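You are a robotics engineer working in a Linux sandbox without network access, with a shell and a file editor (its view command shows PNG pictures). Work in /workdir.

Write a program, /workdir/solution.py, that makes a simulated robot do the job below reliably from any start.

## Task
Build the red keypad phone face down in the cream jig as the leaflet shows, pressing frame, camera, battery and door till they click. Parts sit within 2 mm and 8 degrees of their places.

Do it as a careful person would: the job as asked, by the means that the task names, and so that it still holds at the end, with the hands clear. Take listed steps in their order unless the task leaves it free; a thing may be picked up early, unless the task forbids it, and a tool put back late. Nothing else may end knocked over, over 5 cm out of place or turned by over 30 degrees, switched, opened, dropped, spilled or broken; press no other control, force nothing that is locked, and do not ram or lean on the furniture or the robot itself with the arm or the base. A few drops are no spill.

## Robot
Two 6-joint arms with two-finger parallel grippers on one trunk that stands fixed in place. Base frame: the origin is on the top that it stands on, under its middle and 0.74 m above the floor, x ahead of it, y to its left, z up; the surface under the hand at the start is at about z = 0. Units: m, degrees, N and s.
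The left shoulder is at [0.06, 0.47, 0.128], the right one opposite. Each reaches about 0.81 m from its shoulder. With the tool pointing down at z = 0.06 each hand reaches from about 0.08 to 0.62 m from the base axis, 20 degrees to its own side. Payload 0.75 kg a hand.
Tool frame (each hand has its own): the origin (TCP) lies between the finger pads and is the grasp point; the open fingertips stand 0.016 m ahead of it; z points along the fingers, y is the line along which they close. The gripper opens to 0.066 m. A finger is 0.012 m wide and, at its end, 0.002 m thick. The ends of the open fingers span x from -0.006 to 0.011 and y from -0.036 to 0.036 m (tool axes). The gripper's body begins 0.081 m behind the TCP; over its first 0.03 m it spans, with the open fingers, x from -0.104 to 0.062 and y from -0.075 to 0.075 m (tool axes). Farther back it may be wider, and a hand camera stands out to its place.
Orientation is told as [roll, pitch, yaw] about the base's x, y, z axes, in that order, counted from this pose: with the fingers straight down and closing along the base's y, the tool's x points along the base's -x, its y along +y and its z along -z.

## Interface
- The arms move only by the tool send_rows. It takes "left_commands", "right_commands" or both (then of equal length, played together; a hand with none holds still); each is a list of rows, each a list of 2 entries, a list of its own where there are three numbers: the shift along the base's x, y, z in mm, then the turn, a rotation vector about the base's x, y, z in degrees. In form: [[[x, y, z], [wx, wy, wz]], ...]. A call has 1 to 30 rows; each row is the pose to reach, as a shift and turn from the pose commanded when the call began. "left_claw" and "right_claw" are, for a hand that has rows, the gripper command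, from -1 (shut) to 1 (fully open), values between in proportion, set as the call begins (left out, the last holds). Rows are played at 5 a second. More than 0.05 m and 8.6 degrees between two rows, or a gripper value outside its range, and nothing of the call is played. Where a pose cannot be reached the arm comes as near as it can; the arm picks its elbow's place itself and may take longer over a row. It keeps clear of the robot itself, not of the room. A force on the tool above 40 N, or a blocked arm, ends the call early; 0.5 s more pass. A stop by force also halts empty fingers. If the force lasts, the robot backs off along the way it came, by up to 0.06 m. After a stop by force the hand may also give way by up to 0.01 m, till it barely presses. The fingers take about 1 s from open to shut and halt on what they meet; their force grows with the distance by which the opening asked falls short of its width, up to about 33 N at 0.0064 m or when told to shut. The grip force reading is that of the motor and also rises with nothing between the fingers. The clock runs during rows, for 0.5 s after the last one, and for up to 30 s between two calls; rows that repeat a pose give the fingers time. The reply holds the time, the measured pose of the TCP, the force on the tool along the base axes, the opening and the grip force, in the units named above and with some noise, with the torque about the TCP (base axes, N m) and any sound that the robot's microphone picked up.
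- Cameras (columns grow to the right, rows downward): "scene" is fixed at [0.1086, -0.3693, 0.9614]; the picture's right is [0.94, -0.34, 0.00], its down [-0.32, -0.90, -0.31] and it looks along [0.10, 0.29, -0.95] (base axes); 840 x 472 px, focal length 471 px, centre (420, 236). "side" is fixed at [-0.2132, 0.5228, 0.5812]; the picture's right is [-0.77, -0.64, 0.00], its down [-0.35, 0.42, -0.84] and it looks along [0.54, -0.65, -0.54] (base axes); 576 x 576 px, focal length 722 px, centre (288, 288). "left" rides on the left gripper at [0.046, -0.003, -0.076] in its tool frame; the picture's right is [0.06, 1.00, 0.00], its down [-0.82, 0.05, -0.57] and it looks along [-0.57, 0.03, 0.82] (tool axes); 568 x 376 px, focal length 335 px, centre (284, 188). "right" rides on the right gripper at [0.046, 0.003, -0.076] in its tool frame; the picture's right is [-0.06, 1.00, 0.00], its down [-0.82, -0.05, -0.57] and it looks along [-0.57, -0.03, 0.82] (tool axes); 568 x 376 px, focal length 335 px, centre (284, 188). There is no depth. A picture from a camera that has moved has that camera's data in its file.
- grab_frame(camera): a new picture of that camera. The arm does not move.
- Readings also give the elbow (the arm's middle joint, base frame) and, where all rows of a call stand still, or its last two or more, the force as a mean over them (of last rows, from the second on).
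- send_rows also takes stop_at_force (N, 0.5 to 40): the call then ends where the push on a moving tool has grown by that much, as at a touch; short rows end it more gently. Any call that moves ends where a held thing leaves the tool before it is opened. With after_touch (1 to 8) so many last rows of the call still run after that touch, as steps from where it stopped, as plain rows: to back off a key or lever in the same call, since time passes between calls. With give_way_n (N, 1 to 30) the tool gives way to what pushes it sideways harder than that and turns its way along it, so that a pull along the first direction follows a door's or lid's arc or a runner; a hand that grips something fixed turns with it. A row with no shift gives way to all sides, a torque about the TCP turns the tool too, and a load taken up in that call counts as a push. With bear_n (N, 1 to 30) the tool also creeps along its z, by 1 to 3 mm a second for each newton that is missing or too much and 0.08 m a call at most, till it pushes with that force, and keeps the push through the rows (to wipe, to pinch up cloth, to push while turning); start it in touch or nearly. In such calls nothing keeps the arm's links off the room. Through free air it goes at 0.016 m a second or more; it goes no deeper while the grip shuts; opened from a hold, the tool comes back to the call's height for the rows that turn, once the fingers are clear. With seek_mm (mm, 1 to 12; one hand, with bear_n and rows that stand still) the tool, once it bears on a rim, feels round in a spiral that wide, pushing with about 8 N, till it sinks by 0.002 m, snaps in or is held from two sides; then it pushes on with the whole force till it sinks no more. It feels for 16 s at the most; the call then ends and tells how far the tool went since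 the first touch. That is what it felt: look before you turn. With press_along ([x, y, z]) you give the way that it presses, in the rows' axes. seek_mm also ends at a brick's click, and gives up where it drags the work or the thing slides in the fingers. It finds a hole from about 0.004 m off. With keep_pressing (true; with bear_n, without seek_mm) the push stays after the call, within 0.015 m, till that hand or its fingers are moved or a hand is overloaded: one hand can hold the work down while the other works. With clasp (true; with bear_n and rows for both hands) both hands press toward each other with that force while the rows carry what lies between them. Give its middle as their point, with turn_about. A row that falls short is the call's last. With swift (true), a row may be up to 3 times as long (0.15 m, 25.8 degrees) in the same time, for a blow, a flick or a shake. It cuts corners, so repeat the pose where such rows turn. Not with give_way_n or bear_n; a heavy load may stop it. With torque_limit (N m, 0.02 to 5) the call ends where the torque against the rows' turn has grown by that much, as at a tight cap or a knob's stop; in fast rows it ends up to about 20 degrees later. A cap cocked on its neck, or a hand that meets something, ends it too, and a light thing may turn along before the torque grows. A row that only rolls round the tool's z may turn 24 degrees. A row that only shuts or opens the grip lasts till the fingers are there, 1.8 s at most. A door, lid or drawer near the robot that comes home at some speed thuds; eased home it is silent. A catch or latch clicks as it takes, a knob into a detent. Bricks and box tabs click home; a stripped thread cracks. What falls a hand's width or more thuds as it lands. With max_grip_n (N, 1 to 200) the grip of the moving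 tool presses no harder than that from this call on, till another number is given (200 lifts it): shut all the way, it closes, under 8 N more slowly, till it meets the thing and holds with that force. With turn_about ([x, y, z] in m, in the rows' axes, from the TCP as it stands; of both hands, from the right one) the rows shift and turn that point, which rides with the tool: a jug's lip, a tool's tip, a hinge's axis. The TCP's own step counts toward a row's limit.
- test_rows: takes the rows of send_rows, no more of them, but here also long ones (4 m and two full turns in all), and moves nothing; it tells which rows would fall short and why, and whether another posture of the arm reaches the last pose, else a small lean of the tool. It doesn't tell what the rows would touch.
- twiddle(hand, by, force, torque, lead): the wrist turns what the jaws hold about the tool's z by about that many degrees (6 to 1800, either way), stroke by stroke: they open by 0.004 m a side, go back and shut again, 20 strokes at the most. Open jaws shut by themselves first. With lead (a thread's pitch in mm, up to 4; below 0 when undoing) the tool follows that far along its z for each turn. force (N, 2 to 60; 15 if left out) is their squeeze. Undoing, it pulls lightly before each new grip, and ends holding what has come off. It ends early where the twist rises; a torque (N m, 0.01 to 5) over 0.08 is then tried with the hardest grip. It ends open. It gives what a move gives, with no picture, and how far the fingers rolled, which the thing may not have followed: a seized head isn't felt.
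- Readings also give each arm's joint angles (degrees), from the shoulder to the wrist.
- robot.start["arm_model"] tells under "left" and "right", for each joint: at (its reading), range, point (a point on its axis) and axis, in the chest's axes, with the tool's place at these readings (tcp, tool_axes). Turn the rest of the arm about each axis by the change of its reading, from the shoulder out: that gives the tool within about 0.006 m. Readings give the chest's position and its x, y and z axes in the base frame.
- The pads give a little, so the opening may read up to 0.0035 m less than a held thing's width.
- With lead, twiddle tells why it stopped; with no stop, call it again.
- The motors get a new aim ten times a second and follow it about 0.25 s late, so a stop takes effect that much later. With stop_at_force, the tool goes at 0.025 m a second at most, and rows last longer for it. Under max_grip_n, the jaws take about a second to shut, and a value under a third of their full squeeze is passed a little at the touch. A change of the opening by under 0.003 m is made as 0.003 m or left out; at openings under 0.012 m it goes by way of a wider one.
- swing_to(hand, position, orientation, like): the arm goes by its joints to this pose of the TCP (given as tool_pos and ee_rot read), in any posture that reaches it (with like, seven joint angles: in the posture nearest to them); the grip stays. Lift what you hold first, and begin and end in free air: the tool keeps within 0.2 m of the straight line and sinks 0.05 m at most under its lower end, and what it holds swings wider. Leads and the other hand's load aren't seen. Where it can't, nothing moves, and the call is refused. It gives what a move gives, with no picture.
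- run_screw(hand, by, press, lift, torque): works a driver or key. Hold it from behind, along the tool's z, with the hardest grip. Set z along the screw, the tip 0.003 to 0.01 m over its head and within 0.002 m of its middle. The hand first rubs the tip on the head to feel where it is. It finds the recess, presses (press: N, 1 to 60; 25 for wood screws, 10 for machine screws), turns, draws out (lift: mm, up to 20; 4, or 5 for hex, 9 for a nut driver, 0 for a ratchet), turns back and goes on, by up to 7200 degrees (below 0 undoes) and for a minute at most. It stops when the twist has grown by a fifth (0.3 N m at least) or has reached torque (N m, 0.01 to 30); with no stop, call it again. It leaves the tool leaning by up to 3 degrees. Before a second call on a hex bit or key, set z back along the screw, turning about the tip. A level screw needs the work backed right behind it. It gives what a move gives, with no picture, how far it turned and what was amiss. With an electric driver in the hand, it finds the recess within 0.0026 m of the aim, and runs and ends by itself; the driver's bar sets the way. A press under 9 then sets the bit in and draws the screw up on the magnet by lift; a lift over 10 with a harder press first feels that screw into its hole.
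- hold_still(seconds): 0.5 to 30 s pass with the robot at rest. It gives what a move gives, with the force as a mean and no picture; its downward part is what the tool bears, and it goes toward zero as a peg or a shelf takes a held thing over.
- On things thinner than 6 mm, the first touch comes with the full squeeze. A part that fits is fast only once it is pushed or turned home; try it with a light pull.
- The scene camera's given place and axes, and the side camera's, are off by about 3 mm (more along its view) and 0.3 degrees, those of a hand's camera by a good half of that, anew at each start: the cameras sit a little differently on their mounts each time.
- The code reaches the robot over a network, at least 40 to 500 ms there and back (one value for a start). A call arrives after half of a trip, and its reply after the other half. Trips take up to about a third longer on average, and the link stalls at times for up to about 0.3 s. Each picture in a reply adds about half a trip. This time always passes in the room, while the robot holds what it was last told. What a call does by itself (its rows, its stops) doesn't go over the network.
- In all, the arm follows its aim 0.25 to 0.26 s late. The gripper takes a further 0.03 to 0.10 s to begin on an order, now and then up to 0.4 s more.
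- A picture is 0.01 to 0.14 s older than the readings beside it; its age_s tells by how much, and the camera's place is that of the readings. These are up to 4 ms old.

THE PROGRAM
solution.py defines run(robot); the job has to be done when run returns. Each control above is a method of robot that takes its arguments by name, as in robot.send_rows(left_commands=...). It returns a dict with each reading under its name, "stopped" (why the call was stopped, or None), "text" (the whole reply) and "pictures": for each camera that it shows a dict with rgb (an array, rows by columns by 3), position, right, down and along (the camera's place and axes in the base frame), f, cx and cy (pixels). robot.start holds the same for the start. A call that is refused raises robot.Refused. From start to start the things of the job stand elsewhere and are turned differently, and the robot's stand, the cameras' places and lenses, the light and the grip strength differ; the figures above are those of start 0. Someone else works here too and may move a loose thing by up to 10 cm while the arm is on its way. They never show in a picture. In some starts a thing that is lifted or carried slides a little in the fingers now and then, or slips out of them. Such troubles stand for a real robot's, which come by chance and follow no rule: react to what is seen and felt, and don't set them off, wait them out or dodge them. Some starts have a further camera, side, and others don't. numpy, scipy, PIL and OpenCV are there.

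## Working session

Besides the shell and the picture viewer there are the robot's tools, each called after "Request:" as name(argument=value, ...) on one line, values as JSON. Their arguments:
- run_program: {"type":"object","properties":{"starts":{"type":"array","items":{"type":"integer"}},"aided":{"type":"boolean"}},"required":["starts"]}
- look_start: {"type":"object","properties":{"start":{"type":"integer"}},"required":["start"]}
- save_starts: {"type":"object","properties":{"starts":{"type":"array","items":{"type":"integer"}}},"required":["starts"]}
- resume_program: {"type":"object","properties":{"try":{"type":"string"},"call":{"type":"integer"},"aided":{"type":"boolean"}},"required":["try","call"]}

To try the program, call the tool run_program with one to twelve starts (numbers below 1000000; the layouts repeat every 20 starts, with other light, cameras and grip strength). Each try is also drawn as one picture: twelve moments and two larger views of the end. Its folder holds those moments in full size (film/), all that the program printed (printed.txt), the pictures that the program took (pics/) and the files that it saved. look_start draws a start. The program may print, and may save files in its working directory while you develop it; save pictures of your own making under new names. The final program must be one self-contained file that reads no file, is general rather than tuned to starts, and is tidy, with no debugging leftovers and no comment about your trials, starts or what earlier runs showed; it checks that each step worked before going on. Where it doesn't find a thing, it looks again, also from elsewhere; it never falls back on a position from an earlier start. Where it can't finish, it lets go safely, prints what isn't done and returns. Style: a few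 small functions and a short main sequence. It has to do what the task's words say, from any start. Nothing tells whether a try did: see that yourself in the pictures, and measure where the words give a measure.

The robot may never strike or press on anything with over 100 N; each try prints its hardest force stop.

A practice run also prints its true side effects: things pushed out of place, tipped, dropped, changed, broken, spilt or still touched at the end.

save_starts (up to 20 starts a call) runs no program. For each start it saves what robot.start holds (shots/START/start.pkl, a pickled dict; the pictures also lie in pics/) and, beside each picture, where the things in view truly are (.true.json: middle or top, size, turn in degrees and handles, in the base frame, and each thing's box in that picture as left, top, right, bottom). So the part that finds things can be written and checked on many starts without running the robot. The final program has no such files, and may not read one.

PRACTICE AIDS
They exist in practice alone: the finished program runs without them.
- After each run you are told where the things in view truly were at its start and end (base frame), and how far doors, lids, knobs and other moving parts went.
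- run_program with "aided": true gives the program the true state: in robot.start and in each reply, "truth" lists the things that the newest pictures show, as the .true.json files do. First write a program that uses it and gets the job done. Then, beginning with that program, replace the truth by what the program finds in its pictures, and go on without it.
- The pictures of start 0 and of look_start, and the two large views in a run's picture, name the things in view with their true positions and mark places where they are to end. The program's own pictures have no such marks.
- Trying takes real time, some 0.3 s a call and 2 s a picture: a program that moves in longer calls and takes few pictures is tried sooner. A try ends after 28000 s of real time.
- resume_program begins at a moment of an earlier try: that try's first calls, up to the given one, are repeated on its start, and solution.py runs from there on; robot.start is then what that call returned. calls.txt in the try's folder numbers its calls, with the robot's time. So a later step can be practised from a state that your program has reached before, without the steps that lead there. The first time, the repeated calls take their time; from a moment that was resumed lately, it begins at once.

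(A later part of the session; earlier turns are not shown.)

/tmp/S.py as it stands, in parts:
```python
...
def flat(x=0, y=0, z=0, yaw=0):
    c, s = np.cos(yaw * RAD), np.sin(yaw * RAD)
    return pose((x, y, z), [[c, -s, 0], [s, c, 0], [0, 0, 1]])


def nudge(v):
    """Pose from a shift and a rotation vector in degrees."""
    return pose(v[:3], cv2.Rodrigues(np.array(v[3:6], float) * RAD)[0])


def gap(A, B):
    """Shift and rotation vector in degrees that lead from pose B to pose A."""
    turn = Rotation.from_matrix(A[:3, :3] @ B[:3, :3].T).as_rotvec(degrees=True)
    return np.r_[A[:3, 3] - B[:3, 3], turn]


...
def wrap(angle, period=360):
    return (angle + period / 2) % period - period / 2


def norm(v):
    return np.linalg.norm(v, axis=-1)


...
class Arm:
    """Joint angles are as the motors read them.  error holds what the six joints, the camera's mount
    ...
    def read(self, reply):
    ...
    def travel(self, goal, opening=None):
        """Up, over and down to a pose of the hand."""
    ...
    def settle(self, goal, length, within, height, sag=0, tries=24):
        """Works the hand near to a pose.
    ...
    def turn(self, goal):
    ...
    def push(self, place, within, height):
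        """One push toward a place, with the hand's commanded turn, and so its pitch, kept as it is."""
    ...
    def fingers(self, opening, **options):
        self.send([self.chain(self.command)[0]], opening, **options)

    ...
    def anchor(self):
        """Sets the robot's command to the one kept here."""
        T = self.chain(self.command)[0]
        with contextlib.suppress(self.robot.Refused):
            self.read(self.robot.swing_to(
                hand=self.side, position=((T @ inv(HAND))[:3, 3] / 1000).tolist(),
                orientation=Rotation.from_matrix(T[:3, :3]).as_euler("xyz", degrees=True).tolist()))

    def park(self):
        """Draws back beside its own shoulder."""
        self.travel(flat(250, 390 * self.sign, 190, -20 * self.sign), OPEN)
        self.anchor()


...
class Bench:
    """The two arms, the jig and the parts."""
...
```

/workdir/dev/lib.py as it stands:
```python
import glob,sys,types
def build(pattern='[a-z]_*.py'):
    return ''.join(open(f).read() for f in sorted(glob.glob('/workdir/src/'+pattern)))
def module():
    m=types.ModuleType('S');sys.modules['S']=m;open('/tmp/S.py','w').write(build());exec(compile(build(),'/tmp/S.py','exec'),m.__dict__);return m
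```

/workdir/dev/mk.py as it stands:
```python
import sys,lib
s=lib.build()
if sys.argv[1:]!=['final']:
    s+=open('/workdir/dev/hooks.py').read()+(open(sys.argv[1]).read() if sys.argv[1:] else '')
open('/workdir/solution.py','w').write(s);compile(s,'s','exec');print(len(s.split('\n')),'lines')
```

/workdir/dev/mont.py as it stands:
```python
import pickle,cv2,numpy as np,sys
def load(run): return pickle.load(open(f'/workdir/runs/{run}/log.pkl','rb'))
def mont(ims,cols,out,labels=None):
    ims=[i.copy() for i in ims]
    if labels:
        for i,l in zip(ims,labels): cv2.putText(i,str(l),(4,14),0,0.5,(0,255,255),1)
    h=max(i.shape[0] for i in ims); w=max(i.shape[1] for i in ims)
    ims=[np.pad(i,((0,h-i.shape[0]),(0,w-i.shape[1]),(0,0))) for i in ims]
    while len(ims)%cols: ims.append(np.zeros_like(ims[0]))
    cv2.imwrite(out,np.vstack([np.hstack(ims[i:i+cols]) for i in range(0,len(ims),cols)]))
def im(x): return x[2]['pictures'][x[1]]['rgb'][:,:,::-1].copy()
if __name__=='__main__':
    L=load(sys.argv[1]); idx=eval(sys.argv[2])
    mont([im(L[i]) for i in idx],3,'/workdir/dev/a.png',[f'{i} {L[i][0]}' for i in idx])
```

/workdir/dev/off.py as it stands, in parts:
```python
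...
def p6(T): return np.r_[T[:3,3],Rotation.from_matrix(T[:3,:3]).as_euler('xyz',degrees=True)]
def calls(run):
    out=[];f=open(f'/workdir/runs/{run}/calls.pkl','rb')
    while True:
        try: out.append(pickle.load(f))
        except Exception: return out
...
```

```bash
cd /workdir/dev; cat > q12.py <<'E'
from off import *
import sys,os,collections
J=[0,1,3,4,5,6]
G=collections.defaultdict(list)
for d in sorted(glob.glob('/workdir/runs/*/calls.pkl')):
    run=d.split('/')[-2]
    try: C=calls(run)
    except Exception as e: continue
    last={}
    for n,(name,kw,r) in enumerate(C):
        if r is None or 'left_tool_pos' not in r: continue
        for side in('left','right'):
            cur=np.r_[np.array(r[side+'_tool_pos'])*1000,r[side+'_ee_rot'],r[side+'_gripper_width']*1000]
            if side in last and n:
                d=cur-last[side];d[3:6]=S.wrap(d[3:6])
                rows=kw.get(side+'_commands')
                if name=='hold_still': k='hold_still'
                elif name!='send_rows': k=None
                elif not rows: k='other hand'
                elif np.abs(rows).max()<1e-6: k='zero rows=%d claw=%d'%(min(len(rows),2),abs(d[6])>1)
                else: k=None
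                if k: G[k].append((np.linalg.norm(d[:2]),abs(d[2]),run,n))
            last[side]=cur
for k,v in G.items():
    a=np.array([x[:2] for x in v]);print(k,len(v),'xy pct',np.percentile(a[:,0],[25,50,75,90,99]),'z',np.percentile(a[:,1],[25,50,75,90]),sorted(set(x[2][:3] for x in v))[:30])
E
python q12.py; ls /workdir/runs; ls /workdir/dev
```

```text
002_start3
003_start0
004_start0
005_start0
006_start0
006_start5
007_start0
008_start0
009_start0
010_start0
011_start0
012_start0
013_start0
014_start0
015_start0
016_start0
017_start0
018_start0
019_start0
020_start0
021_start0
022_start0
023_start0
024_start0
025_start0
026_start0
027_start0
028_start1
028_start2
028_start4
029_start0
030_start4
030_start6
030_start7
030_start8
D.pkl
Ts.pkl
a.png
b.png
base0.py
base1.py
cal.pkl
calcam.py
f1.py
f2.py
gba.pkl
gba.py
hooks.py
hous.pkl
k1.py
kin.py
lib.py
m1.py
m2.py
m3.py
m4.py
m5.py
m6.py
mk.py
mont.py
n1.py
n2.py
n3.py
n4.py
n5.py
n6.py
n7.py
o1.py
o2.py
o3.py
o4.py
o5.py
o6.py
o7.py
o8.py
o9.py
off.py
p1.py
p2.py
q1.py
q10.py
q11.py
q12.py
q2.py
q3.py
q4.py
q5.py
q6.py
q7.py
q8.py
q9.py
s1.py
sheet.py
sheet0.png
sheet1.png
sheet2.png
sheet3.png
stats.py
t1.py
t2.py
t3.py
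top.py
tops.png
vis.py
x1.py
x2.py
x3.py
x4.py
x5.py
x6.pyTraceback (most recent call last):
  File "/workdir/dev/q12.py", line 10, in <module>
    for n,(name,kw,r) in enumerate(C):
          ^^^^^^^^^^^
ValueError: too many values to unpack (expected 3)
```

```bash
cd /workdir/dev; sed -i 's/for n,(name,kw,r) in enumerate(C):/for n,c in enumerate(C):\n        if len(c)!=3 or not isinstance(c[1],dict): continue\n        name,kw,r=c/' q12.py; python q12.py; cat x5.py; cat x6.py
```

```text
other hand 4796 xy pct [0.   0.   0.   0.1  0.45] z [0.  0.  0.  0.1] ['010', '011', '012', '013', '014', '015', '016', '017', '018', '019', '020', '021', '022', '023', '024', '025', '026', '027', '028', '029', '030']
zero rows=1 claw=1 349 xy pct [0.32 0.64 1.04 1.56 2.51] z [0.1 0.3 1.4 2.4] ['011', '012', '021', '023', '024', '026', '027', '028', '030']
hold_still 92 xy pct [0.   0.   0.1  0.14 0.8 ] z [0.  0.  0.1 0.2] ['012']
zero rows=1 claw=0 1 xy pct [0. 0. 0. 0. 0.] z [0. 0. 0. 0.] ['015']
Arm.log = []
def main(robot):
    b = Bench(robot); b.arms[1].park(); b.arms[0].park()
    rng = np.random.default_rng(0); out = []
    for a in b.arms:
        b.use(a)
        def show(tag):
            def f(r, n0, s, *x):
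                m = gap(s.hand, T); c, si = np.cos(s.bearing(T[:3, 3]) * RAD), np.sin(s.bearing(T[:3, 3]) * RAD)
                out.append(tag + '%d,%d,%d/%d' % tuple(np.round(10 * np.r_[m[:2] @ np.array([[c, -si], [si, c]]), m[2], m[5]])))
            return f
        if a is b.arms[0]: after(Arm, 'turn', show('T')); after(Arm, 'push', show(''))
        for k in range(12):
            T = flat(240 + rng.uniform(-30, 30), rng.uniform(-10, 90) * a.sign, 70, -90 * a.sign) if k % 2 else flat(rng.uniform(200, 380), rng.uniform(130, 250) * a.sign, 70, rng.uniform(-90, 0) * a.sign)
            a.travel(raised(T, 6)); out.clear(); ok = a.settle(T, (110, 30)[k // 2 % 2])
            print(a.side[0], (110, 30)[k // 2 % 2], ok, len(out), ' '.join(out))
        print(a.play)
    pickle.dump(Arm.log, open('log.pkl', 'wb'))
def main(robot):
    b = Bench(robot); a = b.arms[0]; b.arms[1].park(); a.park()
    a.travel(flat(260, -40, 70, -90)); a.anchor(); q0 = a.command.copy(); print(q0)
    rng = np.random.default_rng(1); out = {}
    def swing(q, like):
        T = a.chain(q)[0]; kw = dict(like=np.insert(q, 2, 0).tolist()) if like else {}
        a.read(robot.swing_to(hand='left', position=((T @ inv(HAND))[:3, 3] / 1000).tolist(),
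            orientation=Rotation.from_matrix(T[:3, :3]).as_euler("xyz", degrees=True).tolist(), **kw)); a.command = q
    modes = {'like': lambda q: swing(q, True), 'swing': lambda q: swing(q, False), 'rows': lambda q: a.send([a.chain(q)[0]]),
             'swift': lambda q: a.send([a.chain(q)[0]], swift=True), 'slow': lambda q: a.send([a.chain(q)[0]], stop_at_force=35)}
    for name, go in modes.items():
        rec = []; t0 = a.reply['t']
        for k in range(36):
            d = rng.uniform(-1, 1, 6) * (.8, 1.8, 1.4, .6, .8, .9); d[4] -= d[1] + d[2]
            before = a.q.copy(); go(q0 + d)
            rec.append(np.r_[q0 + d, before, a.q, a.reply['left_wrist_force'], a.reply['left_ft_torque']])
        out[name] = R = np.array(rec); lead, dq = R[:, :6] - R[:, 12:18], R[:, 12:18] - R[:, 6:12]
        print(name, 'dt %.2f' % ((a.reply['t'] - t0) / 36))
        for j in range(6):
            print('   j%d' % j, *('%s %.2f sd %.2f n%d' % (s, lead[m, j].mean(), lead[m, j].std(), m.sum()) for s, m in (('down', dq[:, j] < -.15), ('up', dq[:, j] > .15)) if m.any()))
    pickle.dump(out, open('modes.pkl', 'wb'))
```

```bash
cd /workdir/dev; cat > x7.py <<'E'
VERB=0
def main(robot):
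    b = Bench(robot); a = b.arms[1]; b.arms[0].park(); a.park()
    T=flat(260, -20, 70, 90)
    a.travel(T,10); a.settle(T,0,.5,1,tries=8); print(a.q)
    Z=[[0,0,0],[0,0,0]]; st=[10]
    def claw():
        st[0]=26-st[0]; return dict(right_claw=2*st[0]/66-1)
    modes={'zero':lambda:robot.send_rows(right_commands=[Z]),
      'zero3':lambda:robot.send_rows(right_commands=[Z]*3),
      'claw':lambda:robot.send_rows(right_commands=[Z],**claw()),
      'claw3':lambda:robot.send_rows(right_commands=[Z]*3,**claw()),
      'clawswift':lambda:robot.send_rows(right_commands=[Z],swift=True,**claw()),
      'clawstop':lambda:robot.send_rows(right_commands=[Z],stop_at_force=30,**claw()),
      'clawboth':lambda:robot.send_rows(right_commands=[Z],left_commands=[Z],**claw()),
      'tiny':lambda:robot.send_rows(right_commands=[[[0,0,1e-3],[0,0,0]]]),
      }
    for name,go in modes.items():
        D=[];Q=[];t0=a.reply['t']
        for k in range(14):
            H,q=a.hand,a.q.copy(); a.read(go()); D.append(gap(a.hand,H)[:3]); Q.append(a.q-q)
        D=np.array(D);Q=np.array(Q)
        print(name,'dt %.2f'%((a.reply['t']-t0)/14),'xy',norm(D[:,:2]).round(1),'rms q',np.sqrt((Q[2:]**2).mean(0)))
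E
python mk.py x7.py
```

```text
1104 lines
```

Request:
run_program(starts=[0])

```text
start 0: the program ran to its end; ended at 120 s after 120 calls; force stops 0; side effects: none; picture: runs/031_start0/film.png
truly, at the start (base frame, m): front housing middle [0.211, 0.177, 0.02], turned -85.0 degrees; rubber keymat middle [0.286, 0.221, 0.018], turned -85.0 degrees; display module middle [0.292, 0.145, 0.018], turned -85.0 degrees; earpiece middle [0.202, -0.135, 0.018], turned -71.0 degrees; microphone middle [0.218, -0.182, 0.018], turned -71.0 degrees; keypad circuit board middle [0.368, 0.191, 0.017], turned -85.0 degrees; loudspeaker middle [0.272, -0.111, 0.018], turned -71.0 degrees; vibration motor middle [0.29, -0.163, 0.018], turned -71.0 degrees; sim card middle [0.306, -0.211, 0.016], turned -71.0 degrees; middle frame middle [0.235, -0.363, 0.005], turned 177.0 degrees; camera module middle [0.234, -0.23, 0.019], turned -71.0 degrees; keypad battery middle [0.362, -0.133, 0.019], turned -71.0 degrees; battery door middle [0.39, 0.03, 0.004], turned 2.0 degrees; housing parts rest middle [0.291, 0.184, 0.008], turned -85.0 degrees; small parts rest middle [0.296, -0.156, 0.008], turned -71.0 degrees; keypad phone leaflet middle [0.609, -0.037, 0.133], turned -88.0 degrees
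truly, at the end (base frame, m): front housing middle [0.211, 0.177, 0.02], turned -85.0 degrees; rubber keymat middle [0.286, 0.221, 0.018], turned -85.0 degrees; display module middle [0.292, 0.145, 0.018], turned -85.0 degrees; earpiece middle [0.202, -0.135, 0.018], turned -71.0 degrees; microphone middle [0.218, -0.182, 0.018], turned -71.0 degrees; keypad circuit board middle [0.368, 0.191, 0.017], turned -85.0 degrees; loudspeaker middle [0.272, -0.111, 0.018], turned -71.0 degrees; vibration motor middle [0.29, -0.163, 0.018], turned -71.0 degrees; sim card middle [0.306, -0.211, 0.016], turned -71.0 degrees; middle frame middle [0.235, -0.363, 0.005], turned 177.0 degrees; camera module middle [0.234, -0.23, 0.019], turned -71.0 degrees; keypad battery middle [0.362, -0.133, 0.019], turned -71.0 degrees; battery door middle [0.39, 0.03, 0.004], turned 2.0 degrees; small parts rest middle [0.296, -0.156, 0.008], turned -71.0 degrees; charge indicator middle [0.235, 0.365, 0.014], turned -90.0 degrees; torch module middle [0.29, 0.365, 0.014], turned -90.0 degrees
```

```bash
cd /workdir; cat $(ls -d runs/* | tail -1)/printed.txt | cut -c1-200 | sed 's/ *$//'
```

```text
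[ 66.19  30.72  72.73   0.07  76.72 -23.79]
zero dt 0.75 xy [0.1 0.1 0.1 0.2 0.1 0.  0.1 0.1 0.  0.  0.1 0.  0.  0. ] rms q [0.01 0.01 0.02 0.01 0.02 0.  ]
zero3 dt 1.15 xy [0.1 0.1 0.  0.1 0.  0.  0.1 0.  0.1 0.  0.  0.  0.  0. ] rms q [0.01 0.01 0.01 0.01 0.02 0.  ]
claw dt 0.92 xy [0.  0.  0.  0.  0.  0.  0.  0.  0.  0.  0.  0.2 0.1 0. ] rms q [0.01 0.01 0.   0.   0.   0.  ]
claw3 dt 1.25 xy [0.  0.3 0.3 1.9 0.1 0.  0.1 0.  0.  0.1 0.  0.1 0.  0. ] rms q [0.01 0.01 0.04 0.08 0.17 0.01]
clawswift dt 0.93 xy [0.2 0.  0.  0.  0.1 0.  0.  0.  0.  0.1 0.2 0.  0.  0.1] rms q [0.   0.01 0.01 0.01 0.01 0.  ]
clawstop dt 0.90 xy [0.  0.  0.  0.  0.1 0.  0.  0.1 0.  0.1 0.  0.  0.  0. ] rms q [0.   0.01 0.01 0.   0.   0.  ]
clawboth dt 0.93 xy [0.1 0.  0.  0.4 0.1 0.  0.1 0.  0.1 0.  0.  0.  0.1 0.1] rms q [0.01 0.01 0.02 0.01 0.04 0.  ]
tiny dt 0.75 xy [0.  0.  0.  0.  0.  0.  0.  0.  0.1 0.  0.1 0.  0.  0. ] rms q [0.   0.01 0.02 0.   0.01 0.  ]
calls 120 sim 120.3 real 111 cpu 1 fitted 0
```

```bash
cd /workdir/dev; cat > x7.py <<'E'
VERB=0
def main(robot):
    b = Bench(robot); a = b.arms[1]; b.arms[0].park(); a.park()
    T=flat(260, 50, 60, 90)@nudge((0,0,0,0,-8,0))
    a.travel(T,10); a.settle(T,0,.5,1,tries=8); print(a.q)
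    Z=[[0,0,0],[0,0,0]]; st=[10]; rng=np.random.default_rng(0)
    def claw():
        st[0]=26-st[0]; return dict(right_claw=2*st[0]/66-1)
    modes={'zero':lambda:robot.send_rows(right_commands=[Z]),
      'claw':lambda:robot.send_rows(right_commands=[Z],**claw()),
      'fing':lambda:(a.fingers(26-a.opening),a.reply)[1],
      }
    for k in range(10):
      for name,go in modes.items():
        G=flat(*rng.uniform(-2,2,3))@T
        for _ in range(3): a.push(G[:3,3],.3,1)
        if k%2: a.read(robot.hold_still(seconds=2))
        D=[];Q=[]
        for _ in range(5):
            H,q=a.hand,a.q.copy(); a.read(go()); D.append(gap(a.hand,H)[:3]); Q.append(a.q-q)
        D=np.array(D);Q=np.array(Q)
        print(name,k%2,'xy',norm(D[:,:2]).round(1),Q[0],Q[1])
E
python mk.py x7.py; sed -i "s/if k: G\[k\]/if k and k[0]=='z': k+=' '+run\n                if k: G[k]/" q12.py; python q12.py
```

```text
1103 lines
other hand 4900 xy pct [0.   0.   0.   0.1  0.45] z [0.  0.  0.  0.1] ['010', '011', '012', '013', '014', '015', '016', '017', '018', '019', '020', '021', '022', '023', '024', '025', '026', '027', '028', '029', '030', '031']
zero rows=1 claw=1 011_start0 9 xy pct [1.49 1.61 2.39 2.86 3.36] z [0.2  0.6  2.2  2.52] ['011']
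hold_still 92 xy pct [0.   0.   0.1  0.14 0.8 ] z [0.  0.  0.1 0.2] ['012']
zero rows=1 claw=1 012_start0 1 xy pct [0. 0. 0. 0. 0.] z [0.1 0.1 0.1 0.1] ['012']
zero rows=1 claw=0 015_start0 1 xy pct [0. 0. 0. 0. 0.] z [0. 0. 0. 0.] ['015']
zero rows=1 claw=1 021_start0 18 xy pct [0.34 0.68 0.99 1.34 1.61] z [0.12 0.25 0.77 1.86] ['021']
zero rows=1 claw=1 023_start0 21 xy pct [0.32 0.41 0.54 0.95 1.13] z [0.  0.1 0.4 1.2] ['023']
zero rows=1 claw=1 024_start0 1 xy pct [1.84 1.84 1.84 1.84 1.84] z [3.7 3.7 3.7 3.7] ['024']
zero rows=1 claw=1 026_start0 28 xy pct [0.32 0.61 1.19 1.78 2.35] z [0.1  0.35 1.93 3.29] ['026']
zero rows=1 claw=1 027_start0 24 xy pct [0.32 0.61 1.14 1.3  1.52] z [0.1  0.8  1.85 3.13] ['027']
zero rows=1 claw=1 028_start1 39 xy pct [0.21 0.45 0.9  1.12 1.59] z [0.1  0.3  1.3  2.06] ['028']
zero rows=1 claw=1 028_start2 18 xy pct [0.3  0.58 0.86 1.45 1.52] z [0.1  0.25 1.1  2.33] ['028']
zero rows=1 claw=1 028_start4 2 xy pct [1.26 1.81 2.36 2.69 2.89] z [0.87 1.45 2.02 2.37] ['028']
zero rows=1 claw=1 030_start4 21 xy pct [0.54 0.85 1.1  1.49 2.2 ] z [0.1 0.1 1.6 2.5] ['030']
zero rows=1 claw=1 030_start6 91 xy pct [0.45 0.86 1.07 1.43 1.85] z [0.1 0.4 1.7 2.4] ['030']
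zero rows=1 claw=1 030_start7 31 xy pct [0.46 0.9  1.63 2.19 2.53] z [0.15 0.5  1.45 2.5 ] ['030']
zero rows=1 claw=1 030_start8 45 xy pct [0.22 0.54 0.91 1.25 1.64] z [0.   0.1  0.5  1.06] ['030']
zero rows=1 claw=0 031_start0 28 xy pct [0.   0.   0.1  0.1  0.18] z [0.  0.  0.1 0.1] ['031']
zero rows=2 claw=0 031_start0 14 xy pct [0.   0.   0.1  0.1  0.14] z [0.  0.1 0.1 0.1] ['031']
zero rows=1 claw=1 031_start0 56 xy pct [0.   0.   0.1  0.12 0.29] z [0.  0.  0.1 0.1] ['031']
zero rows=2 claw=1 031_start0 14 xy pct [0.   0.05 0.1  0.22 1.53] z [0.   0.05 0.1  0.1 ] ['031']
```

Request:
run_program(starts=[7])

```text
start 7: the program ran to its end; ended at 335 s after 263 calls; force stops 0; side effects: none; picture: runs/032_start7/film.png
truly, at the start (base frame, m): front housing middle [0.168, 0.167, 0.02], turned -78.0 degrees; rubber keymat middle [0.236, 0.219, 0.018], turned -78.0 degrees; display module middle [0.252, 0.145, 0.018], turned -78.0 degrees; keypad circuit board middle [0.322, 0.199, 0.017], turned -78.0 degrees; loudspeaker middle [0.224, -0.166, 0.018], turned -58.0 degrees; sim card middle [0.279, -0.256, 0.016], turned -58.0 degrees; middle frame middle [0.343, 0.004, 0.005], turned -106.0 degrees; keypad battery middle [0.317, -0.168, 0.019], turned -58.0 degrees; battery door middle [0.429, 0.021, 0.004], turned -89.0 degrees; housing parts rest middle [0.246, 0.183, 0.008], turned -78.0 degrees; small parts rest middle [0.257, -0.205, 0.008], turned -58.0 degrees; keypad phone leaflet middle [0.587, 0.017, 0.133], turned -86.0 degrees; button cap middle [0.34, 0.365, 0.015], turned -90.0 degrees; port cover middle [0.395, 0.365, 0.02], turned -90.0 degrees; torch module middle [0.29, 0.365, 0.014], turned -90.0 degrees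; circuit parts rest middle [0.318, 0.425, 0.008], turned -90.0 degrees
truly, at the end (base frame, m): front housing middle [0.168, 0.167, 0.02], turned -78.0 degrees; rubber keymat middle [0.236, 0.219, 0.018], turned -78.0 degrees; display module middle [0.252, 0.145, 0.018], turned -78.0 degrees; keypad circuit board middle [0.322, 0.199, 0.017], turned -78.0 degrees; loudspeaker middle [0.224, -0.166, 0.018], turned -58.0 degrees; sim card middle [0.279, -0.256, 0.016], turned -58.0 degrees; middle frame middle [0.343, 0.004, 0.005], turned -106.0 degrees; keypad battery middle [0.317, -0.168, 0.019], turned -58.0 degrees; battery door middle [0.429, 0.021, 0.004], turned -89.0 degrees; housing parts rest middle [0.246, 0.183, 0.008], turned -78.0 degrees; charge indicator middle [0.235, 0.365, 0.014], turned -90.0 degrees; torch module middle [0.29, 0.365, 0.014], turned -90.0 degrees; spring plate middle [0.24, 0.46, 0.018], turned -90.0 degrees; copper contact plate middle [0.318, 0.46, 0.021], turned -90.0 degrees; button cap middle [0.34, 0.365, 0.015], turned -90.0 degrees; circuit parts rest middle [0.318, 0.425, 0.008], turned -90.0 degrees
```

```bash
cd /workdir; cat $(ls -d runs/* | tail -1)/printed.txt | cut -c1-200 | sed 's/ *$//'
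```

```text
[ 67.96  39.39  59.88   3.08  73.48 -22.79]
zero 0 xy [0.  0.  0.  0.1 0. ] [0. 0. 0. 0. 0. 0.] [-0.   -0.01 -0.    0.    0.01  0.  ]
claw 0 xy [0.5 0.6 0.9 1.6 0.3] [-0.   -0.    0.01 -0.08 -0.11  0.01] [ 0.02 -0.01  0.08 -0.12 -0.22 -0.03]
fing 0 xy [0.3 0.3 0.4 1.3 1. ] [-0.01 -0.01 -0.01  0.11 -0.01 -0.02] [ 0.01  0.   -0.03 -0.11  0.01  0.02]
zero 1 xy [0.1 0.1 0.  0.1 0. ] [ 0.01  0.01 -0.01  0.   -0.01  0.01] [ 0.   -0.   -0.02  0.   -0.    0.  ]
claw 1 xy [0.  0.8 0.4 0.9 0.3] [-0.   -0.01 -0.    0.    0.01  0.  ] [ 0.    0.01  0.02 -0.01 -0.24  0.  ]
fing 1 xy [0.3 0.6 0.6 1.1 0.3] [ 0.01 -0.01 -0.02 -0.1   0.05 -0.03] [-0.02 -0.02 -0.26  0.17  0.42  0.02]
zero 0 xy [0.  0.  0.  0.  0.1] [-0.   -0.01 -0.    0.    0.01  0.  ] [-0.   -0.01 -0.    0.    0.01  0.  ]
claw 0 xy [0.1 1.2 0.4 1.5 1.1] [ 0.01 -0.    0.01  0.    0.    0.  ] [ 0.    0.   -0.04 -0.01  0.36  0.  ]
fing 0 xy [0.2 0.4 0.9 1.1 1.8] [ 0.02 -0.02 -0.   -0.09 -0.03  0.02] [ 0.   -0.   -0.01 -0.11  0.02  0.02]
zero 1 xy [0.  0.  0.1 0.  0.3] [0. 0. 0. 0. 0. 0.] [-0.   -0.01 -0.    0.    0.01  0.  ]
claw 1 xy [0.1 1.8 0.7 0.3 0.3] [-0.   -0.01  0.01 -0.    0.01 -0.  ] [ 0.01  0.   -0.01  0.    0.48 -0.05]
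fing 1 xy [0.9 1.1 0.5 0.  0. ] [ 0.03 -0.01 -0.03 -0.1   0.29  0.03] [-0.   -0.01  0.11 -0.09 -0.41 -0.04]
zero 0 xy [0.1 0.  0.  0.  0.1] [-0.   -0.02  0.01 -0.    0.01 -0.  ] [ 0.02 -0.   -0.   -0.05 -0.    0.01]
claw 0 xy [0.1 1.9 0.6 0.3 0.7] [-0.   -0.01  0.01 -0.    0.01 -0.  ] [ 0.    0.02  0.   -0.    0.5   0.  ]
fing 0 xy [0.4 0.9 0.3 0.3 0.9] [ 0.    0.   -0.01 -0.11  0.01  0.02] [-0.02 -0.    0.01  0.2  -0.21  0.01]
zero 1 xy [0.  0.1 0.1 0.  0.1] [ 0.   -0.03  0.06  0.   -0.06 -0.  ] [ 0.01 -0.01  0.    0.    0.01  0.  ]
claw 1 xy [0.1 1.4 0.5 0.5 0.9] [-0.   -0.01  0.01 -0.    0.01 -0.  ] [ 0.01  0.   -0.04 -0.01  0.42  0.01]
fing 1 xy [1.  1.9 0.3 0.6 0.4] [-0.01 -0.03  0.01  0.19 -0.22 -0.03] [-0.01  0.   -0.01 -0.01  0.51 -0.  ]
zero 0 xy [0.  0.  0.1 0.  0. ] [-0.   -0.01 -0.    0.    0.01  0.  ] [-0.    0.02 -0.04  0.    0.04  0.  ]
claw 0 xy [0.1 0.4 1.3 0.5 1.4] [ 0.    0.02 -0.05  0.    0.03  0.  ] [ 0.01  0.   -0.01 -0.12  0.01 -0.03]
fing 0 xy [0.9 0.5 1.3 1.3 1.2] [ 0.01  0.01 -0.02 -0.12 -0.2   0.02] [-0.02 -0.01  0.26 -0.08 -0.35 -0.  ]
zero 1 xy [0.1 0.  0.  0.  0. ] [-0.01  0.   -0.01 -0.   -0.   -0.  ] [-0.   -0.01 -0.    0.    0.01  0.  ]
claw 1 xy [0.  0.4 1.3 0.3 1.1] [0. 0. 0. 0. 0. 0.] [ 0.01 -0.01  0.26 -0.12 -0.34  0.01]
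fing 1 xy [1.3 1.  0.9 0.7 0.7] [ 0.03 -0.02 -0.15 -0.    0.53  0.02] [-0.03  0.01 -0.03 -0.14 -0.14  0.21]
zero 0 xy [0.  0.2 0.1 0.  0.1] [-0.   -0.02 -0.    0.    0.01  0.  ] [-0.01  0.02 -0.05  0.01  0.01 -0.01]
claw 0 xy [0.5 0.3 1.1 1.6 0.3] [ 0.04 -0.01  0.01 -0.01 -0.1   0.02] [-0.   -0.   -0.02 -0.08  0.03 -0.04]
fing 0 xy [0.9 0.3 0.2 0.1 0.1] [ 0.   -0.03  0.03 -0.1  -0.26  0.02] [-0.01 -0.01  0.02  0.02 -0.09 -0.01]
zero 1 xy [0.4 0.  0.  0.1 0. ] [-0.01 -0.03  0.05 -0.    0.04 -0.01] [ 0.   -0.01  0.02 -0.   -0.02 -0.  ]
claw 1 xy [0.  0.4 1.  0.6 1.1] [-0.   -0.01 -0.    0.    0.01  0.  ] [ 0.   -0.01  0.01 -0.1  -0.   -0.03]
fing 1 xy [0.5 1.6 0.5 0.8 0.2] [ 0.01 -0.01  0.01 -0.13 -0.08  0.02] [-0.01  0.02 -0.01  0.31  0.33 -0.  ]
calls 263 sim 334.6 real 287 cpu 2 fitted 0
```

```bash
cd /workdir/dev; cat > q13.py <<'E'
from off import *
import sys
run=sys.argv[1];C=calls(run);side=sys.argv[4] if len(sys.argv)>4 else 'right'
class R: start=C[0][2]
arm=S.Arm(R,side)
for n,(name,kw,r) in enumerate(C):
    if n<int(sys.argv[2]) or n>=int(sys.argv[3]) or name=='grab_frame': continue
    arm.read(r);rows=kw.get(side+'_commands')
    print(n,name[:4],'Z' if rows and np.abs(rows).max()<1e-6 else 'm','%.2f'%r['t'],'%5.1f'%arm.opening,arm.q.round(2),p6(arm.hand)[:3].round(1),np.array(r[side+'_wrist_force']),np.array(r[side+'_ft_torque']))
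E
python q13.py 032_start7 30 85; python q13.py 031_start0 45 62
```

```text
30 send Z 43.10  10.3 [ 67.92  39.62  59.24   2.91  73.82 -22.97] [261.2  50.7  60.8] [-0.7 -4.5 -1.3] [0.01 0.02 0.03]
31 send Z 44.10  16.2 [ 67.93  39.65  59.22   3.11  73.59 -23.  ] [260.7  51.9  60.8] [-0.4 -0.1 -1.2] [-0.1  -0.01 -0.01]
32 send Z 45.40  10.3 [ 67.93  39.62  59.02   3.1   74.11 -22.99] [260.4  50.9  61.9] [-2.3 -6.4 -1.9] [ 0.06 -0.01 -0.02]
33 send m 46.80  10.3 [ 67.83  40.24  58.95   3.12  73.78 -23.21] [261.6  51.4  56.4] [-1.4 -2.3 -1.2] [ 0.08 -0.04  0.  ]
34 send m 48.30  10.3 [ 67.83  40.23  58.9    3.11  74.18 -23.2 ] [261.2  50.2  56.6] [-1.  -2.7 -2.2] [-0.05  0.05  0.03]
35 send m 49.70  10.3 [ 67.84  40.2   58.89   3.1   73.99 -23.2 ] [261.4  50.9  57.1] [ 0.8 -1.2 -0.9] [-0.02 -0.01  0.1 ]
36 hold m 52.40  10.3 [ 67.84  40.19  58.83   3.1   74.01 -23.19] [261.4  51.2  57.5] [-0.7 -0.7 -1.1] [0.   0.02 0.03]
37 send Z 53.20  10.3 [ 67.86  40.19  58.82   3.11  74.   -23.19] [261.3  51.3  57.5] [-1.2 -0.7 -0.9] [0.02 0.02 0.03]
38 send Z 54.10  10.3 [ 67.86  40.19  58.8    3.11  74.   -23.18] [261.3  51.4  57.6] [ 0.1 -0.5 -0.3] [0.02 0.   0.04]
39 send Z 54.90  10.3 [ 67.86  40.18  58.8    3.11  74.01 -23.18] [261.3  51.4  57.7] [-1.  -0.2 -1.2] [-0.03 -0.01  0.05]
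40 send Z 55.70  10.3 [ 67.88  40.18  58.79   3.07  73.99 -23.17] [261.3  51.5  57.8] [ 0.2 -0.3 -1.4] [0.01 0.02 0.02]
41 send Z 56.60  10.3 [ 67.88  40.16  58.8    3.07  73.97 -23.12] [261.3  51.5  57.9] [-0.7 -0.3 -1.3] [-0.01  0.07  0.02]
42 send m 58.00  10.3 [ 67.8   39.34  59.71   3.09  74.01 -23.12] [260.8  48.2  60.9] [ 0.4  0.2 -1.5] [-0.1   0.06  0.02]
43 send m 59.50  10.3 [ 67.69  39.29  59.82   3.12  73.7  -23.27] [261.9  48.5  60.9] [2.1 5.  0.1] [ 0.05 -0.01  0.  ]
44 send m 60.90  10.3 [ 67.73  39.29  59.79   3.1   74.   -23.1 ] [261.2  47.7  60.9] [ 0.9  2.8 -0.7] [-0.02  0.05  0.03]
45 hold m 63.50  10.3 [ 67.74  39.25  59.81   3.1   73.93 -23.09] [261.2  48.   61.2] [ 1.8  1.9 -0.6] [-0.06  0.04  0.  ]
46 send Z 64.40  10.3 [ 67.74  39.24  59.81   3.1   73.94 -23.09] [261.2  48.   61.3] [0.6 1.9 0.4] [-0.07  0.07  0.04]
47 send Z 65.50  16.2 [ 67.74  39.25  59.83   3.09  73.69 -23.09] [261.5  48.7  61.2] [3.1 7.1 0.3] [-0.04  0.08  0.  ]
48 send Z 66.50  10.3 [ 67.74  39.22  59.89   3.    73.59 -23.08] [261.9  48.7  61.2] [3.4 6.6 0.2] [-0.1   0.08  0.01]
49 send Z 67.50  16.2 [ 67.75  39.18  60.15   3.2   73.22 -23.11] [261.2  49.2  60.3] [3.1 7.5 0.8] [-0.11 -0.02 -0.02]
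50 send Z 68.60  10.3 [ 67.76  39.17  60.16   3.09  73.25 -23.09] [261.4  49.   60.3] [3.4 6.9 1. ] [-0.05  0.08  0.01]
51 send m 70.00  10.3 [ 68.24  39.26  59.68   2.98  73.21 -22.63] [258.3  52.6  62.1] [ 0.   1.  -0.2] [ 0.07  0.   -0.04]
52 send m 71.50  10.3 [ 68.17  39.61  59.38   2.98  73.48 -22.76] [258.9  52.3  60.3] [ 0.3 -0.3 -1.9] [0.09 0.   0.01]
53 send m 72.90  10.3 [ 68.17  39.57  59.4    2.99  73.63 -22.71] [258.6  51.8  60.5] [-0.8  0.2  0. ] [-0.09  0.05  0.03]
54 hold m 75.60  10.3 [ 68.17  39.56  59.36   2.99  73.62 -22.71] [258.7  52.   60.8] [ 0.4 -1.3 -0.3] [-0.06  0.04  0.03]
55 send Z 76.60  16.2 [ 68.18  39.55  59.34   2.89  73.67 -22.74] [259.   51.8  61. ] [1.3 2.5 0.6] [-0.02  0.08 -0.05]
56 send Z 77.70  10.3 [ 68.16  39.53  59.08   3.06  74.09 -22.72] [258.4  51.6  62.5] [-2.  -5.9 -1.8] [ 0.1   0.   -0.03]
57 send Z 78.70  16.2 [ 68.15  39.55  59.02   2.98  74.01 -22.76] [258.9  52.   62.6] [-1.5 -0.9  0.4] [-0.06  0.11  0.01]
58 send Z 79.90  10.3 [ 68.18  39.53  59.02   2.88  73.74 -22.73] [259.4  52.9  62.9] [1.9 5.1 0.2] [-0.05  0.08  0.  ]
59 send Z 81.40  16.2 [ 68.19  39.53  59.04   2.86  73.64 -22.73] [259.5  53.2  62.9] [ 0.   0.2 -0.3] [ 0.09 -0.01  0.  ]
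60 send m 82.80  16.2 [ 68.11  39.3   60.28   3.    73.16 -22.91] [258.4  49.7  58.4] [-2.5 -5.7 -0.8] [ 0.07 -0.07  0.07]
61 send m 84.30  16.2 [ 67.92  39.27  60.1    3.07  73.5  -22.91] [259.8  48.8  59.6] [-1.  -4.6 -1.8] [ 0.08 -0.08  0.06]
62 send m 85.70  16.2 [ 68.01  39.28  60.52   3.06  72.73 -22.62] [259.3  50.   57.5] [ 0.8  0.7 -1.2] [ 0.03 -0.05  0.05]
63 send Z 86.60  16.2 [ 68.01  39.27  60.52   3.06  72.73 -22.62] [259.3  50.   57.6] [ 0.7  1.6 -0.3] [ 0.02 -0.07  0.  ]
64 send Z 87.40  16.2 [ 68.01  39.26  60.51   3.06  72.74 -22.62] [259.3  50.   57.7] [ 0.4  1.9 -0.1] [ 0.05 -0.03  0.03]
65 send Z 88.20  16.2 [ 68.01  39.28  60.48   3.06  72.78 -22.62] [259.3  50.   57.7] [ 1.   0.8 -0.5] [ 0.07 -0.08  0.02]
66 send Z 89.10  16.2 [ 68.01  39.26  60.5    3.06  72.77 -22.62] [259.3  50.   57.8] [ 1.2  1.  -1. ] [ 0.07 -0.04  0.02]
67 send Z 89.90  16.2 [ 68.02  39.25  60.5    3.07  72.77 -22.62] [259.2  50.   57.8] [ 0.3  2.  -0.7] [ 0.06 -0.03 -0.01]
68 send m 91.40  16.2 [ 68.19  39.34  59.73   3.09  73.5  -22.42] [257.8  51.3  61. ] [-0.8 -0.5 -0.2] [ 0.03 -0.04 -0.02]
69 send m 92.80  16.2 [ 68.19  39.33  59.71   3.07  73.66 -22.42] [257.7  50.8  61.1] [-0.2 -0.2 -0.3] [-0.08  0.02 -0.03]
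70 send m 94.30  16.2 [ 68.01  39.31  59.72   3.08  73.4  -22.61] [259.6  51.   61.3] [ 1.   3.2 -0.5] [ 0.05 -0.03  0.  ]
71 send Z 95.10  16.2 [ 68.02  39.31  59.73   3.09  73.41 -22.6 ] [259.5  51.   61.3] [1.  3.  0.2] [ 0.04 -0.06 -0.01]
72 send Z 96.20  10.3 [ 68.02  39.31  59.69   3.08  73.77 -22.6 ] [259.1  49.9  61.3] [-0.1 -2.3 -0.4] [ 0.07 -0.02  0.01]
73 send Z 97.20  16.2 [ 68.03  39.3   59.68   2.97  73.79 -22.58] [259.4  49.8  61.5] [-1.3 -4.3 -1. ] [0.02 0.05 0.04]
74 send Z 98.20  10.3 [ 68.01  39.3   59.67   3.13  73.41 -22.61] [259.6  51.3  61.7] [2.  6.3 1. ] [-0.1   0.01  0.01]
75 send Z 99.70  16.2 [ 68.03  39.3   59.68   3.14  73.69 -22.61] [259.   50.4  61.5] [-2.  -6.1 -1.4] [ 0.06 -0.05 -0.04]
76 send m 101.10  16.2 [ 67.91  39.28  59.7    3.07  73.89 -22.81] [260.   49.1  61.5] [ 0.   2.5 -0.8] [-0.05  0.02 -0.02]
77 send m 102.60  16.2 [ 67.89  39.26  59.72   3.09  73.72 -22.82] [260.3  49.6  61.7] [-0.2  0.9 -0.6] [ 0.06 -0.01 -0.02]
78 send m 104.00  16.2 [ 67.89  39.25  59.72   3.09  73.72 -22.82] [260.3  49.6  61.8] [ 0.6  3.7 -0.8] [-0.04  0.05 -0.02]
79 send Z 105.10  10.3 [ 67.9   39.23  59.72   3.01  73.69 -22.8 ] [260.5  49.7  62. ] [2.  4.3 0.5] [-0.05  0.07 -0.01]
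80 send Z 106.10  16.2 [ 67.91  39.22  59.7    2.9   73.71 -22.78] [260.9  49.5  62.1] [1.1 2.5 0.7] [0.   0.05 0.05]
81 send Z 107.20  10.3 [ 67.88  39.21  59.7    3.09  73.51 -22.82] [260.7  50.4  62.4] [1.8 5.9 1.1] [-0.06 -0.02 -0.05]
82 send Z 108.60  16.2 [ 67.9   39.18  59.76   3.1   73.74 -22.81] [260.1  49.5  62.2] [-2.1 -5.8 -1.4] [ 0.04  0.   -0.03]
83 send Z 109.70  10.3 [ 67.87  39.22  59.71   3.01  73.33 -22.81] [261.3  50.8  62.3] [2.6 5.  1.6] [-0.05  0.09  0.05]
84 send m 111.10  10.3 [ 67.84  39.63  59.18   2.99  73.67 -22.92] [262.   51.3  61.1] [ 0.6  0.1 -0.4] [ 0.07 -0.01  0.03]
45 send Z 49.40  15.6 [ 66.18  30.61  72.53   0.08  76.72 -23.8 ] [260.4 -18.8  72. ] [-0.2  0.6 -1.1] [ 0.   -0.1  -0.01]
46 send Z 50.30  10.5 [ 66.18  30.61  72.53   0.08  76.72 -23.8 ] [260.4 -18.8  72. ] [ 0.1 -0.3  0.7] [ 0.06 -0.07  0.03]
47 send Z 51.10  15.6 [ 66.18  30.61  72.53   0.08  76.72 -23.8 ] [260.4 -18.8  72. ] [ 0.   0.6 -0.1] [ 0.09 -0.07  0.01]
48 send Z 52.00  10.5 [ 66.19  30.59  72.54   0.09  76.74 -23.79] [260.2 -18.8  72.1] [ 0.7 -0.3 -0.3] [ 0.03 -0.03  0.  ]
49 send Z 52.80  15.6 [ 66.19  30.59  72.55   0.09  76.74 -23.79] [260.2 -18.9  72.1] [-0.1  0.3  0.3] [ 0.04 -0.05 -0.01]
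50 send Z 53.70  10.5 [ 66.19  30.59  72.55   0.09  76.74 -23.79] [260.2 -18.9  72.1] [-0.3 -0.1 -0.4] [ 0.03 -0.07 -0.01]
51 send Z 54.90  15.6 [ 66.19  30.58  72.55   0.09  76.75 -23.79] [260.2 -18.9  72.2] [ 0.1  0.3 -0.5] [ 0.03 -0.04  0.01]
52 send Z 56.20  10.5 [ 66.18  30.6   72.49   0.11  76.9  -23.79] [260.1 -19.2  72.3] [-2.8 -3.3 -1.1] [ 0.04 -0.06  0.03]
53 send Z 57.40  15.6 [ 66.17  30.61  72.46   0.08  76.99 -23.8 ] [260.2 -19.4  72.4] [-2.3 -3.3 -1.1] [ 0.04 -0.09  0.03]
54 send Z 58.70  10.5 [ 66.17  30.57  72.58  -0.18  76.4  -23.82] [261.7 -18.3  72.1] [2.3 3.  0.4] [ 0.03 -0.08 -0.01]
55 send Z 59.90  15.6 [ 66.18  30.57  72.58  -0.17  76.4  -23.81] [261.6 -18.3  72.1] [ 1.1  0.  -0.3] [ 0.09 -0.05  0.05]
56 send Z 61.20  10.5 [ 66.17  30.57  72.58  -0.13  76.4  -23.83] [261.6 -18.3  72.1] [1.1 1.1 0.4] [ 0.04 -0.03  0.03]
57 send Z 62.60  15.6 [ 66.17  30.56  72.59  -0.13  76.41 -23.82] [261.5 -18.3  72.2] [0.5 0.4 0.7] [ 0.1  -0.05  0.02]
58 send Z 63.90  10.5 [ 66.17  30.58  72.55  -0.13  76.46 -23.82] [261.5 -18.3  72.2] [ 0.3  0.9 -0.9] [ 0.06 -0.05 -0.03]
59 send Z 65.10  15.6 [ 66.17  30.58  72.55  -0.13  76.46 -23.82] [261.5 -18.3  72.2] [ 0.1  0.9 -0.2] [ 0.05 -0.07  0.05]
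60 send Z 66.50  10.5 [ 66.18  30.56  72.56  -0.13  76.47 -23.82] [261.4 -18.3  72.3] [ 0.5  0.5 -0.6] [ 0.03 -0.04  0.02]
61 send Z 67.60  15.6 [ 66.18  30.56  72.56  -0.13  76.47 -23.82] [261.4 -18.3  72.3] [-0.2  1.1 -0.2] [ 0.07 -0.05  0.01]
```

```bash
cd /workdir/dev; cat > x7.py <<'E'
VERB=0
def main(robot):
    b = Bench(robot); a = b.arms[1]; b.arms[0].park(); a.park()
    Z=[[0,0,0],[0,0,0]]; st=[20]; rng=np.random.default_rng(0)
    def claw():
        st[0]=46-st[0]; return dict(right_claw=2*st[0]/66-1)
    def test(tag,n=7,**kw):
        D=[];F=[]
        for _ in range(n):
            H,f=a.hand,np.array(a.reply['right_wrist_force']); a.read(robot.send_rows(right_commands=[Z],**claw(),**kw)); D.append(gap(a.hand,H)[:3]); F.append(norm(a.reply['right_wrist_force']-f))
        print(tag,a.q.round(0),'xy',norm(np.array(D)[:,:2]).round(1),'dF',np.round(F).astype(int))
    for y,lean in ((-20,0),(-20,-8),(50,-8),(50,0),(-80,0),(-150,0),(-150,-8),(-250,0)):
        T=flat(260, y, 60, 90)@nudge((0,0,0,0,lean,0))
        a.travel(T,st[0]); a.turn(T); test('turn %d %d'%(y,lean))
        for _ in range(2): a.push(T[:3,3]+rng.uniform(-1,1,3),.3,1)
        test('push %d %d'%(y,lean))
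        if y==50 and lean==-8:
            test('swift',swift=True); test('stop',stop_at_force=30); test('give',give_way_n=30); test('grip',max_grip_n=3); test('grip200',max_grip_n=200)
            test('torque',torque_limit=5); a.anchor(); test('anchor')
E
python mk.py x7.py
```

```text
1100 lines
```

Request:
run_program(starts=[7,0])

```text
start 7: the program ran to its end; ended at 224 s after 198 calls; force stops 0; side effects: none; picture: runs/033_start7/film.png
truly, at the start (base frame, m): front housing middle [0.168, 0.167, 0.02], turned -78.0 degrees; rubber keymat middle [0.236, 0.219, 0.018], turned -78.0 degrees; display module middle [0.252, 0.145, 0.018], turned -78.0 degrees; keypad circuit board middle [0.322, 0.199, 0.017], turned -78.0 degrees; loudspeaker middle [0.224, -0.166, 0.018], turned -58.0 degrees; sim card middle [0.279, -0.256, 0.016], turned -58.0 degrees; middle frame middle [0.343, 0.004, 0.005], turned -106.0 degrees; keypad battery middle [0.317, -0.168, 0.019], turned -58.0 degrees; battery door middle [0.429, 0.021, 0.004], turned -89.0 degrees; housing parts rest middle [0.246, 0.183, 0.008], turned -78.0 degrees; small parts rest middle [0.257, -0.205, 0.008], turned -58.0 degrees; keypad phone leaflet middle [0.587, 0.017, 0.133], turned -86.0 degrees; button cap middle [0.34, 0.365, 0.015], turned -90.0 degrees; port cover middle [0.395, 0.365, 0.02], turned -90.0 degrees; torch module middle [0.29, 0.365, 0.014], turned -90.0 degrees; circuit parts rest middle [0.318, 0.425, 0.008], turned -90.0 degrees
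truly, at the end (base frame, m): front housing middle [0.168, 0.167, 0.02], turned -78.0 degrees; rubber keymat middle [0.236, 0.219, 0.018], turned -78.0 degrees; display module middle [0.252, 0.145, 0.018], turned -78.0 degrees; microphone middle [0.187, -0.247, 0.018], turned -58.0 degrees; keypad circuit board middle [0.322, 0.199, 0.017], turned -78.0 degrees; loudspeaker middle [0.224, -0.166, 0.018], turned -58.0 degrees; vibration motor middle [0.253, -0.213, 0.018], turned -58.0 degrees; sim card middle [0.279, -0.256, 0.016], turned -58.0 degrees; middle frame middle [0.343, 0.004, 0.005], turned -106.0 degrees; keypad battery middle [0.317, -0.168, 0.019], turned -58.0 degrees; battery door middle [0.429, 0.021, 0.004], turned -89.0 degrees; small parts rest middle [0.257, -0.205, 0.008], turned -58.0 degrees; charge indicator middle [0.235, 0.365, 0.014], turned -90.0 degrees; torch module middle [0.29, 0.365, 0.014], turned -90.0 degrees; spring plate middle [0.24, 0.46, 0.018], turned -90.0 degrees; copper contact plate middle [0.318, 0.46, 0.021], turned -90.0 degrees

start 0: the program ran to its end; ended at 205 s after 198 calls; force stops 0; side effects: none; picture: runs/033_start0/film.png
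truly, at the start (base frame, m): front housing middle [0.211, 0.177, 0.02], turned -85.0 degrees; rubber keymat middle [0.286, 0.221, 0.018], turned -85.0 degrees; display module middle [0.292, 0.145, 0.018], turned -85.0 degrees; earpiece middle [0.202, -0.135, 0.018], turned -71.0 degrees; microphone middle [0.218, -0.182, 0.018], turned -71.0 degrees; keypad circuit board middle [0.368, 0.191, 0.017], turned -85.0 degrees; loudspeaker middle [0.272, -0.111, 0.018], turned -71.0 degrees; vibration motor middle [0.29, -0.163, 0.018], turned -71.0 degrees; sim card middle [0.306, -0.211, 0.016], turned -71.0 degrees; middle frame middle [0.235, -0.363, 0.005], turned 177.0 degrees; camera module middle [0.234, -0.23, 0.019], turned -71.0 degrees; keypad battery middle [0.362, -0.133, 0.019], turned -71.0 degrees; battery door middle [0.39, 0.03, 0.004], turned 2.0 degrees; housing parts rest middle [0.291, 0.184, 0.008], turned -85.0 degrees; small parts rest middle [0.296, -0.156, 0.008], turned -71.0 degrees; keypad phone leaflet middle [0.609, -0.037, 0.133], turned -88.0 degrees
truly, at the end (base frame, m): front housing middle [0.211, 0.177, 0.02], turned -85.0 degrees; rubber keymat middle [0.286, 0.221, 0.018], turned -85.0 degrees; display module middle [0.292, 0.145, 0.018], turned -85.0 degrees; earpiece middle [0.202, -0.135, 0.018], turned -71.0 degrees; microphone middle [0.218, -0.182, 0.018], turned -71.0 degrees; keypad circuit board middle [0.368, 0.191, 0.017], turned -85.0 degrees; loudspeaker middle [0.272, -0.111, 0.018], turned -71.0 degrees; vibration motor middle [0.29, -0.163, 0.018], turned -71.0 degrees; sim card middle [0.306, -0.211, 0.016], turned -71.0 degrees; middle frame middle [0.235, -0.363, 0.005], turned 177.0 degrees; camera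 module middle [0.234, -0.23, 0.019], turned -71.0 degrees; keypad battery middle [0.362, -0.133, 0.019], turned -71.0 degrees; battery door middle [0.39, 0.03, 0.004], turned 2.0 degrees; small parts rest middle [0.296, -0.156, 0.008], turned -71.0 degrees; charge indicator middle [0.235, 0.365, 0.014], turned -90.0 degrees; torch module middle [0.29, 0.365, 0.014], turned -90.0 degrees
```

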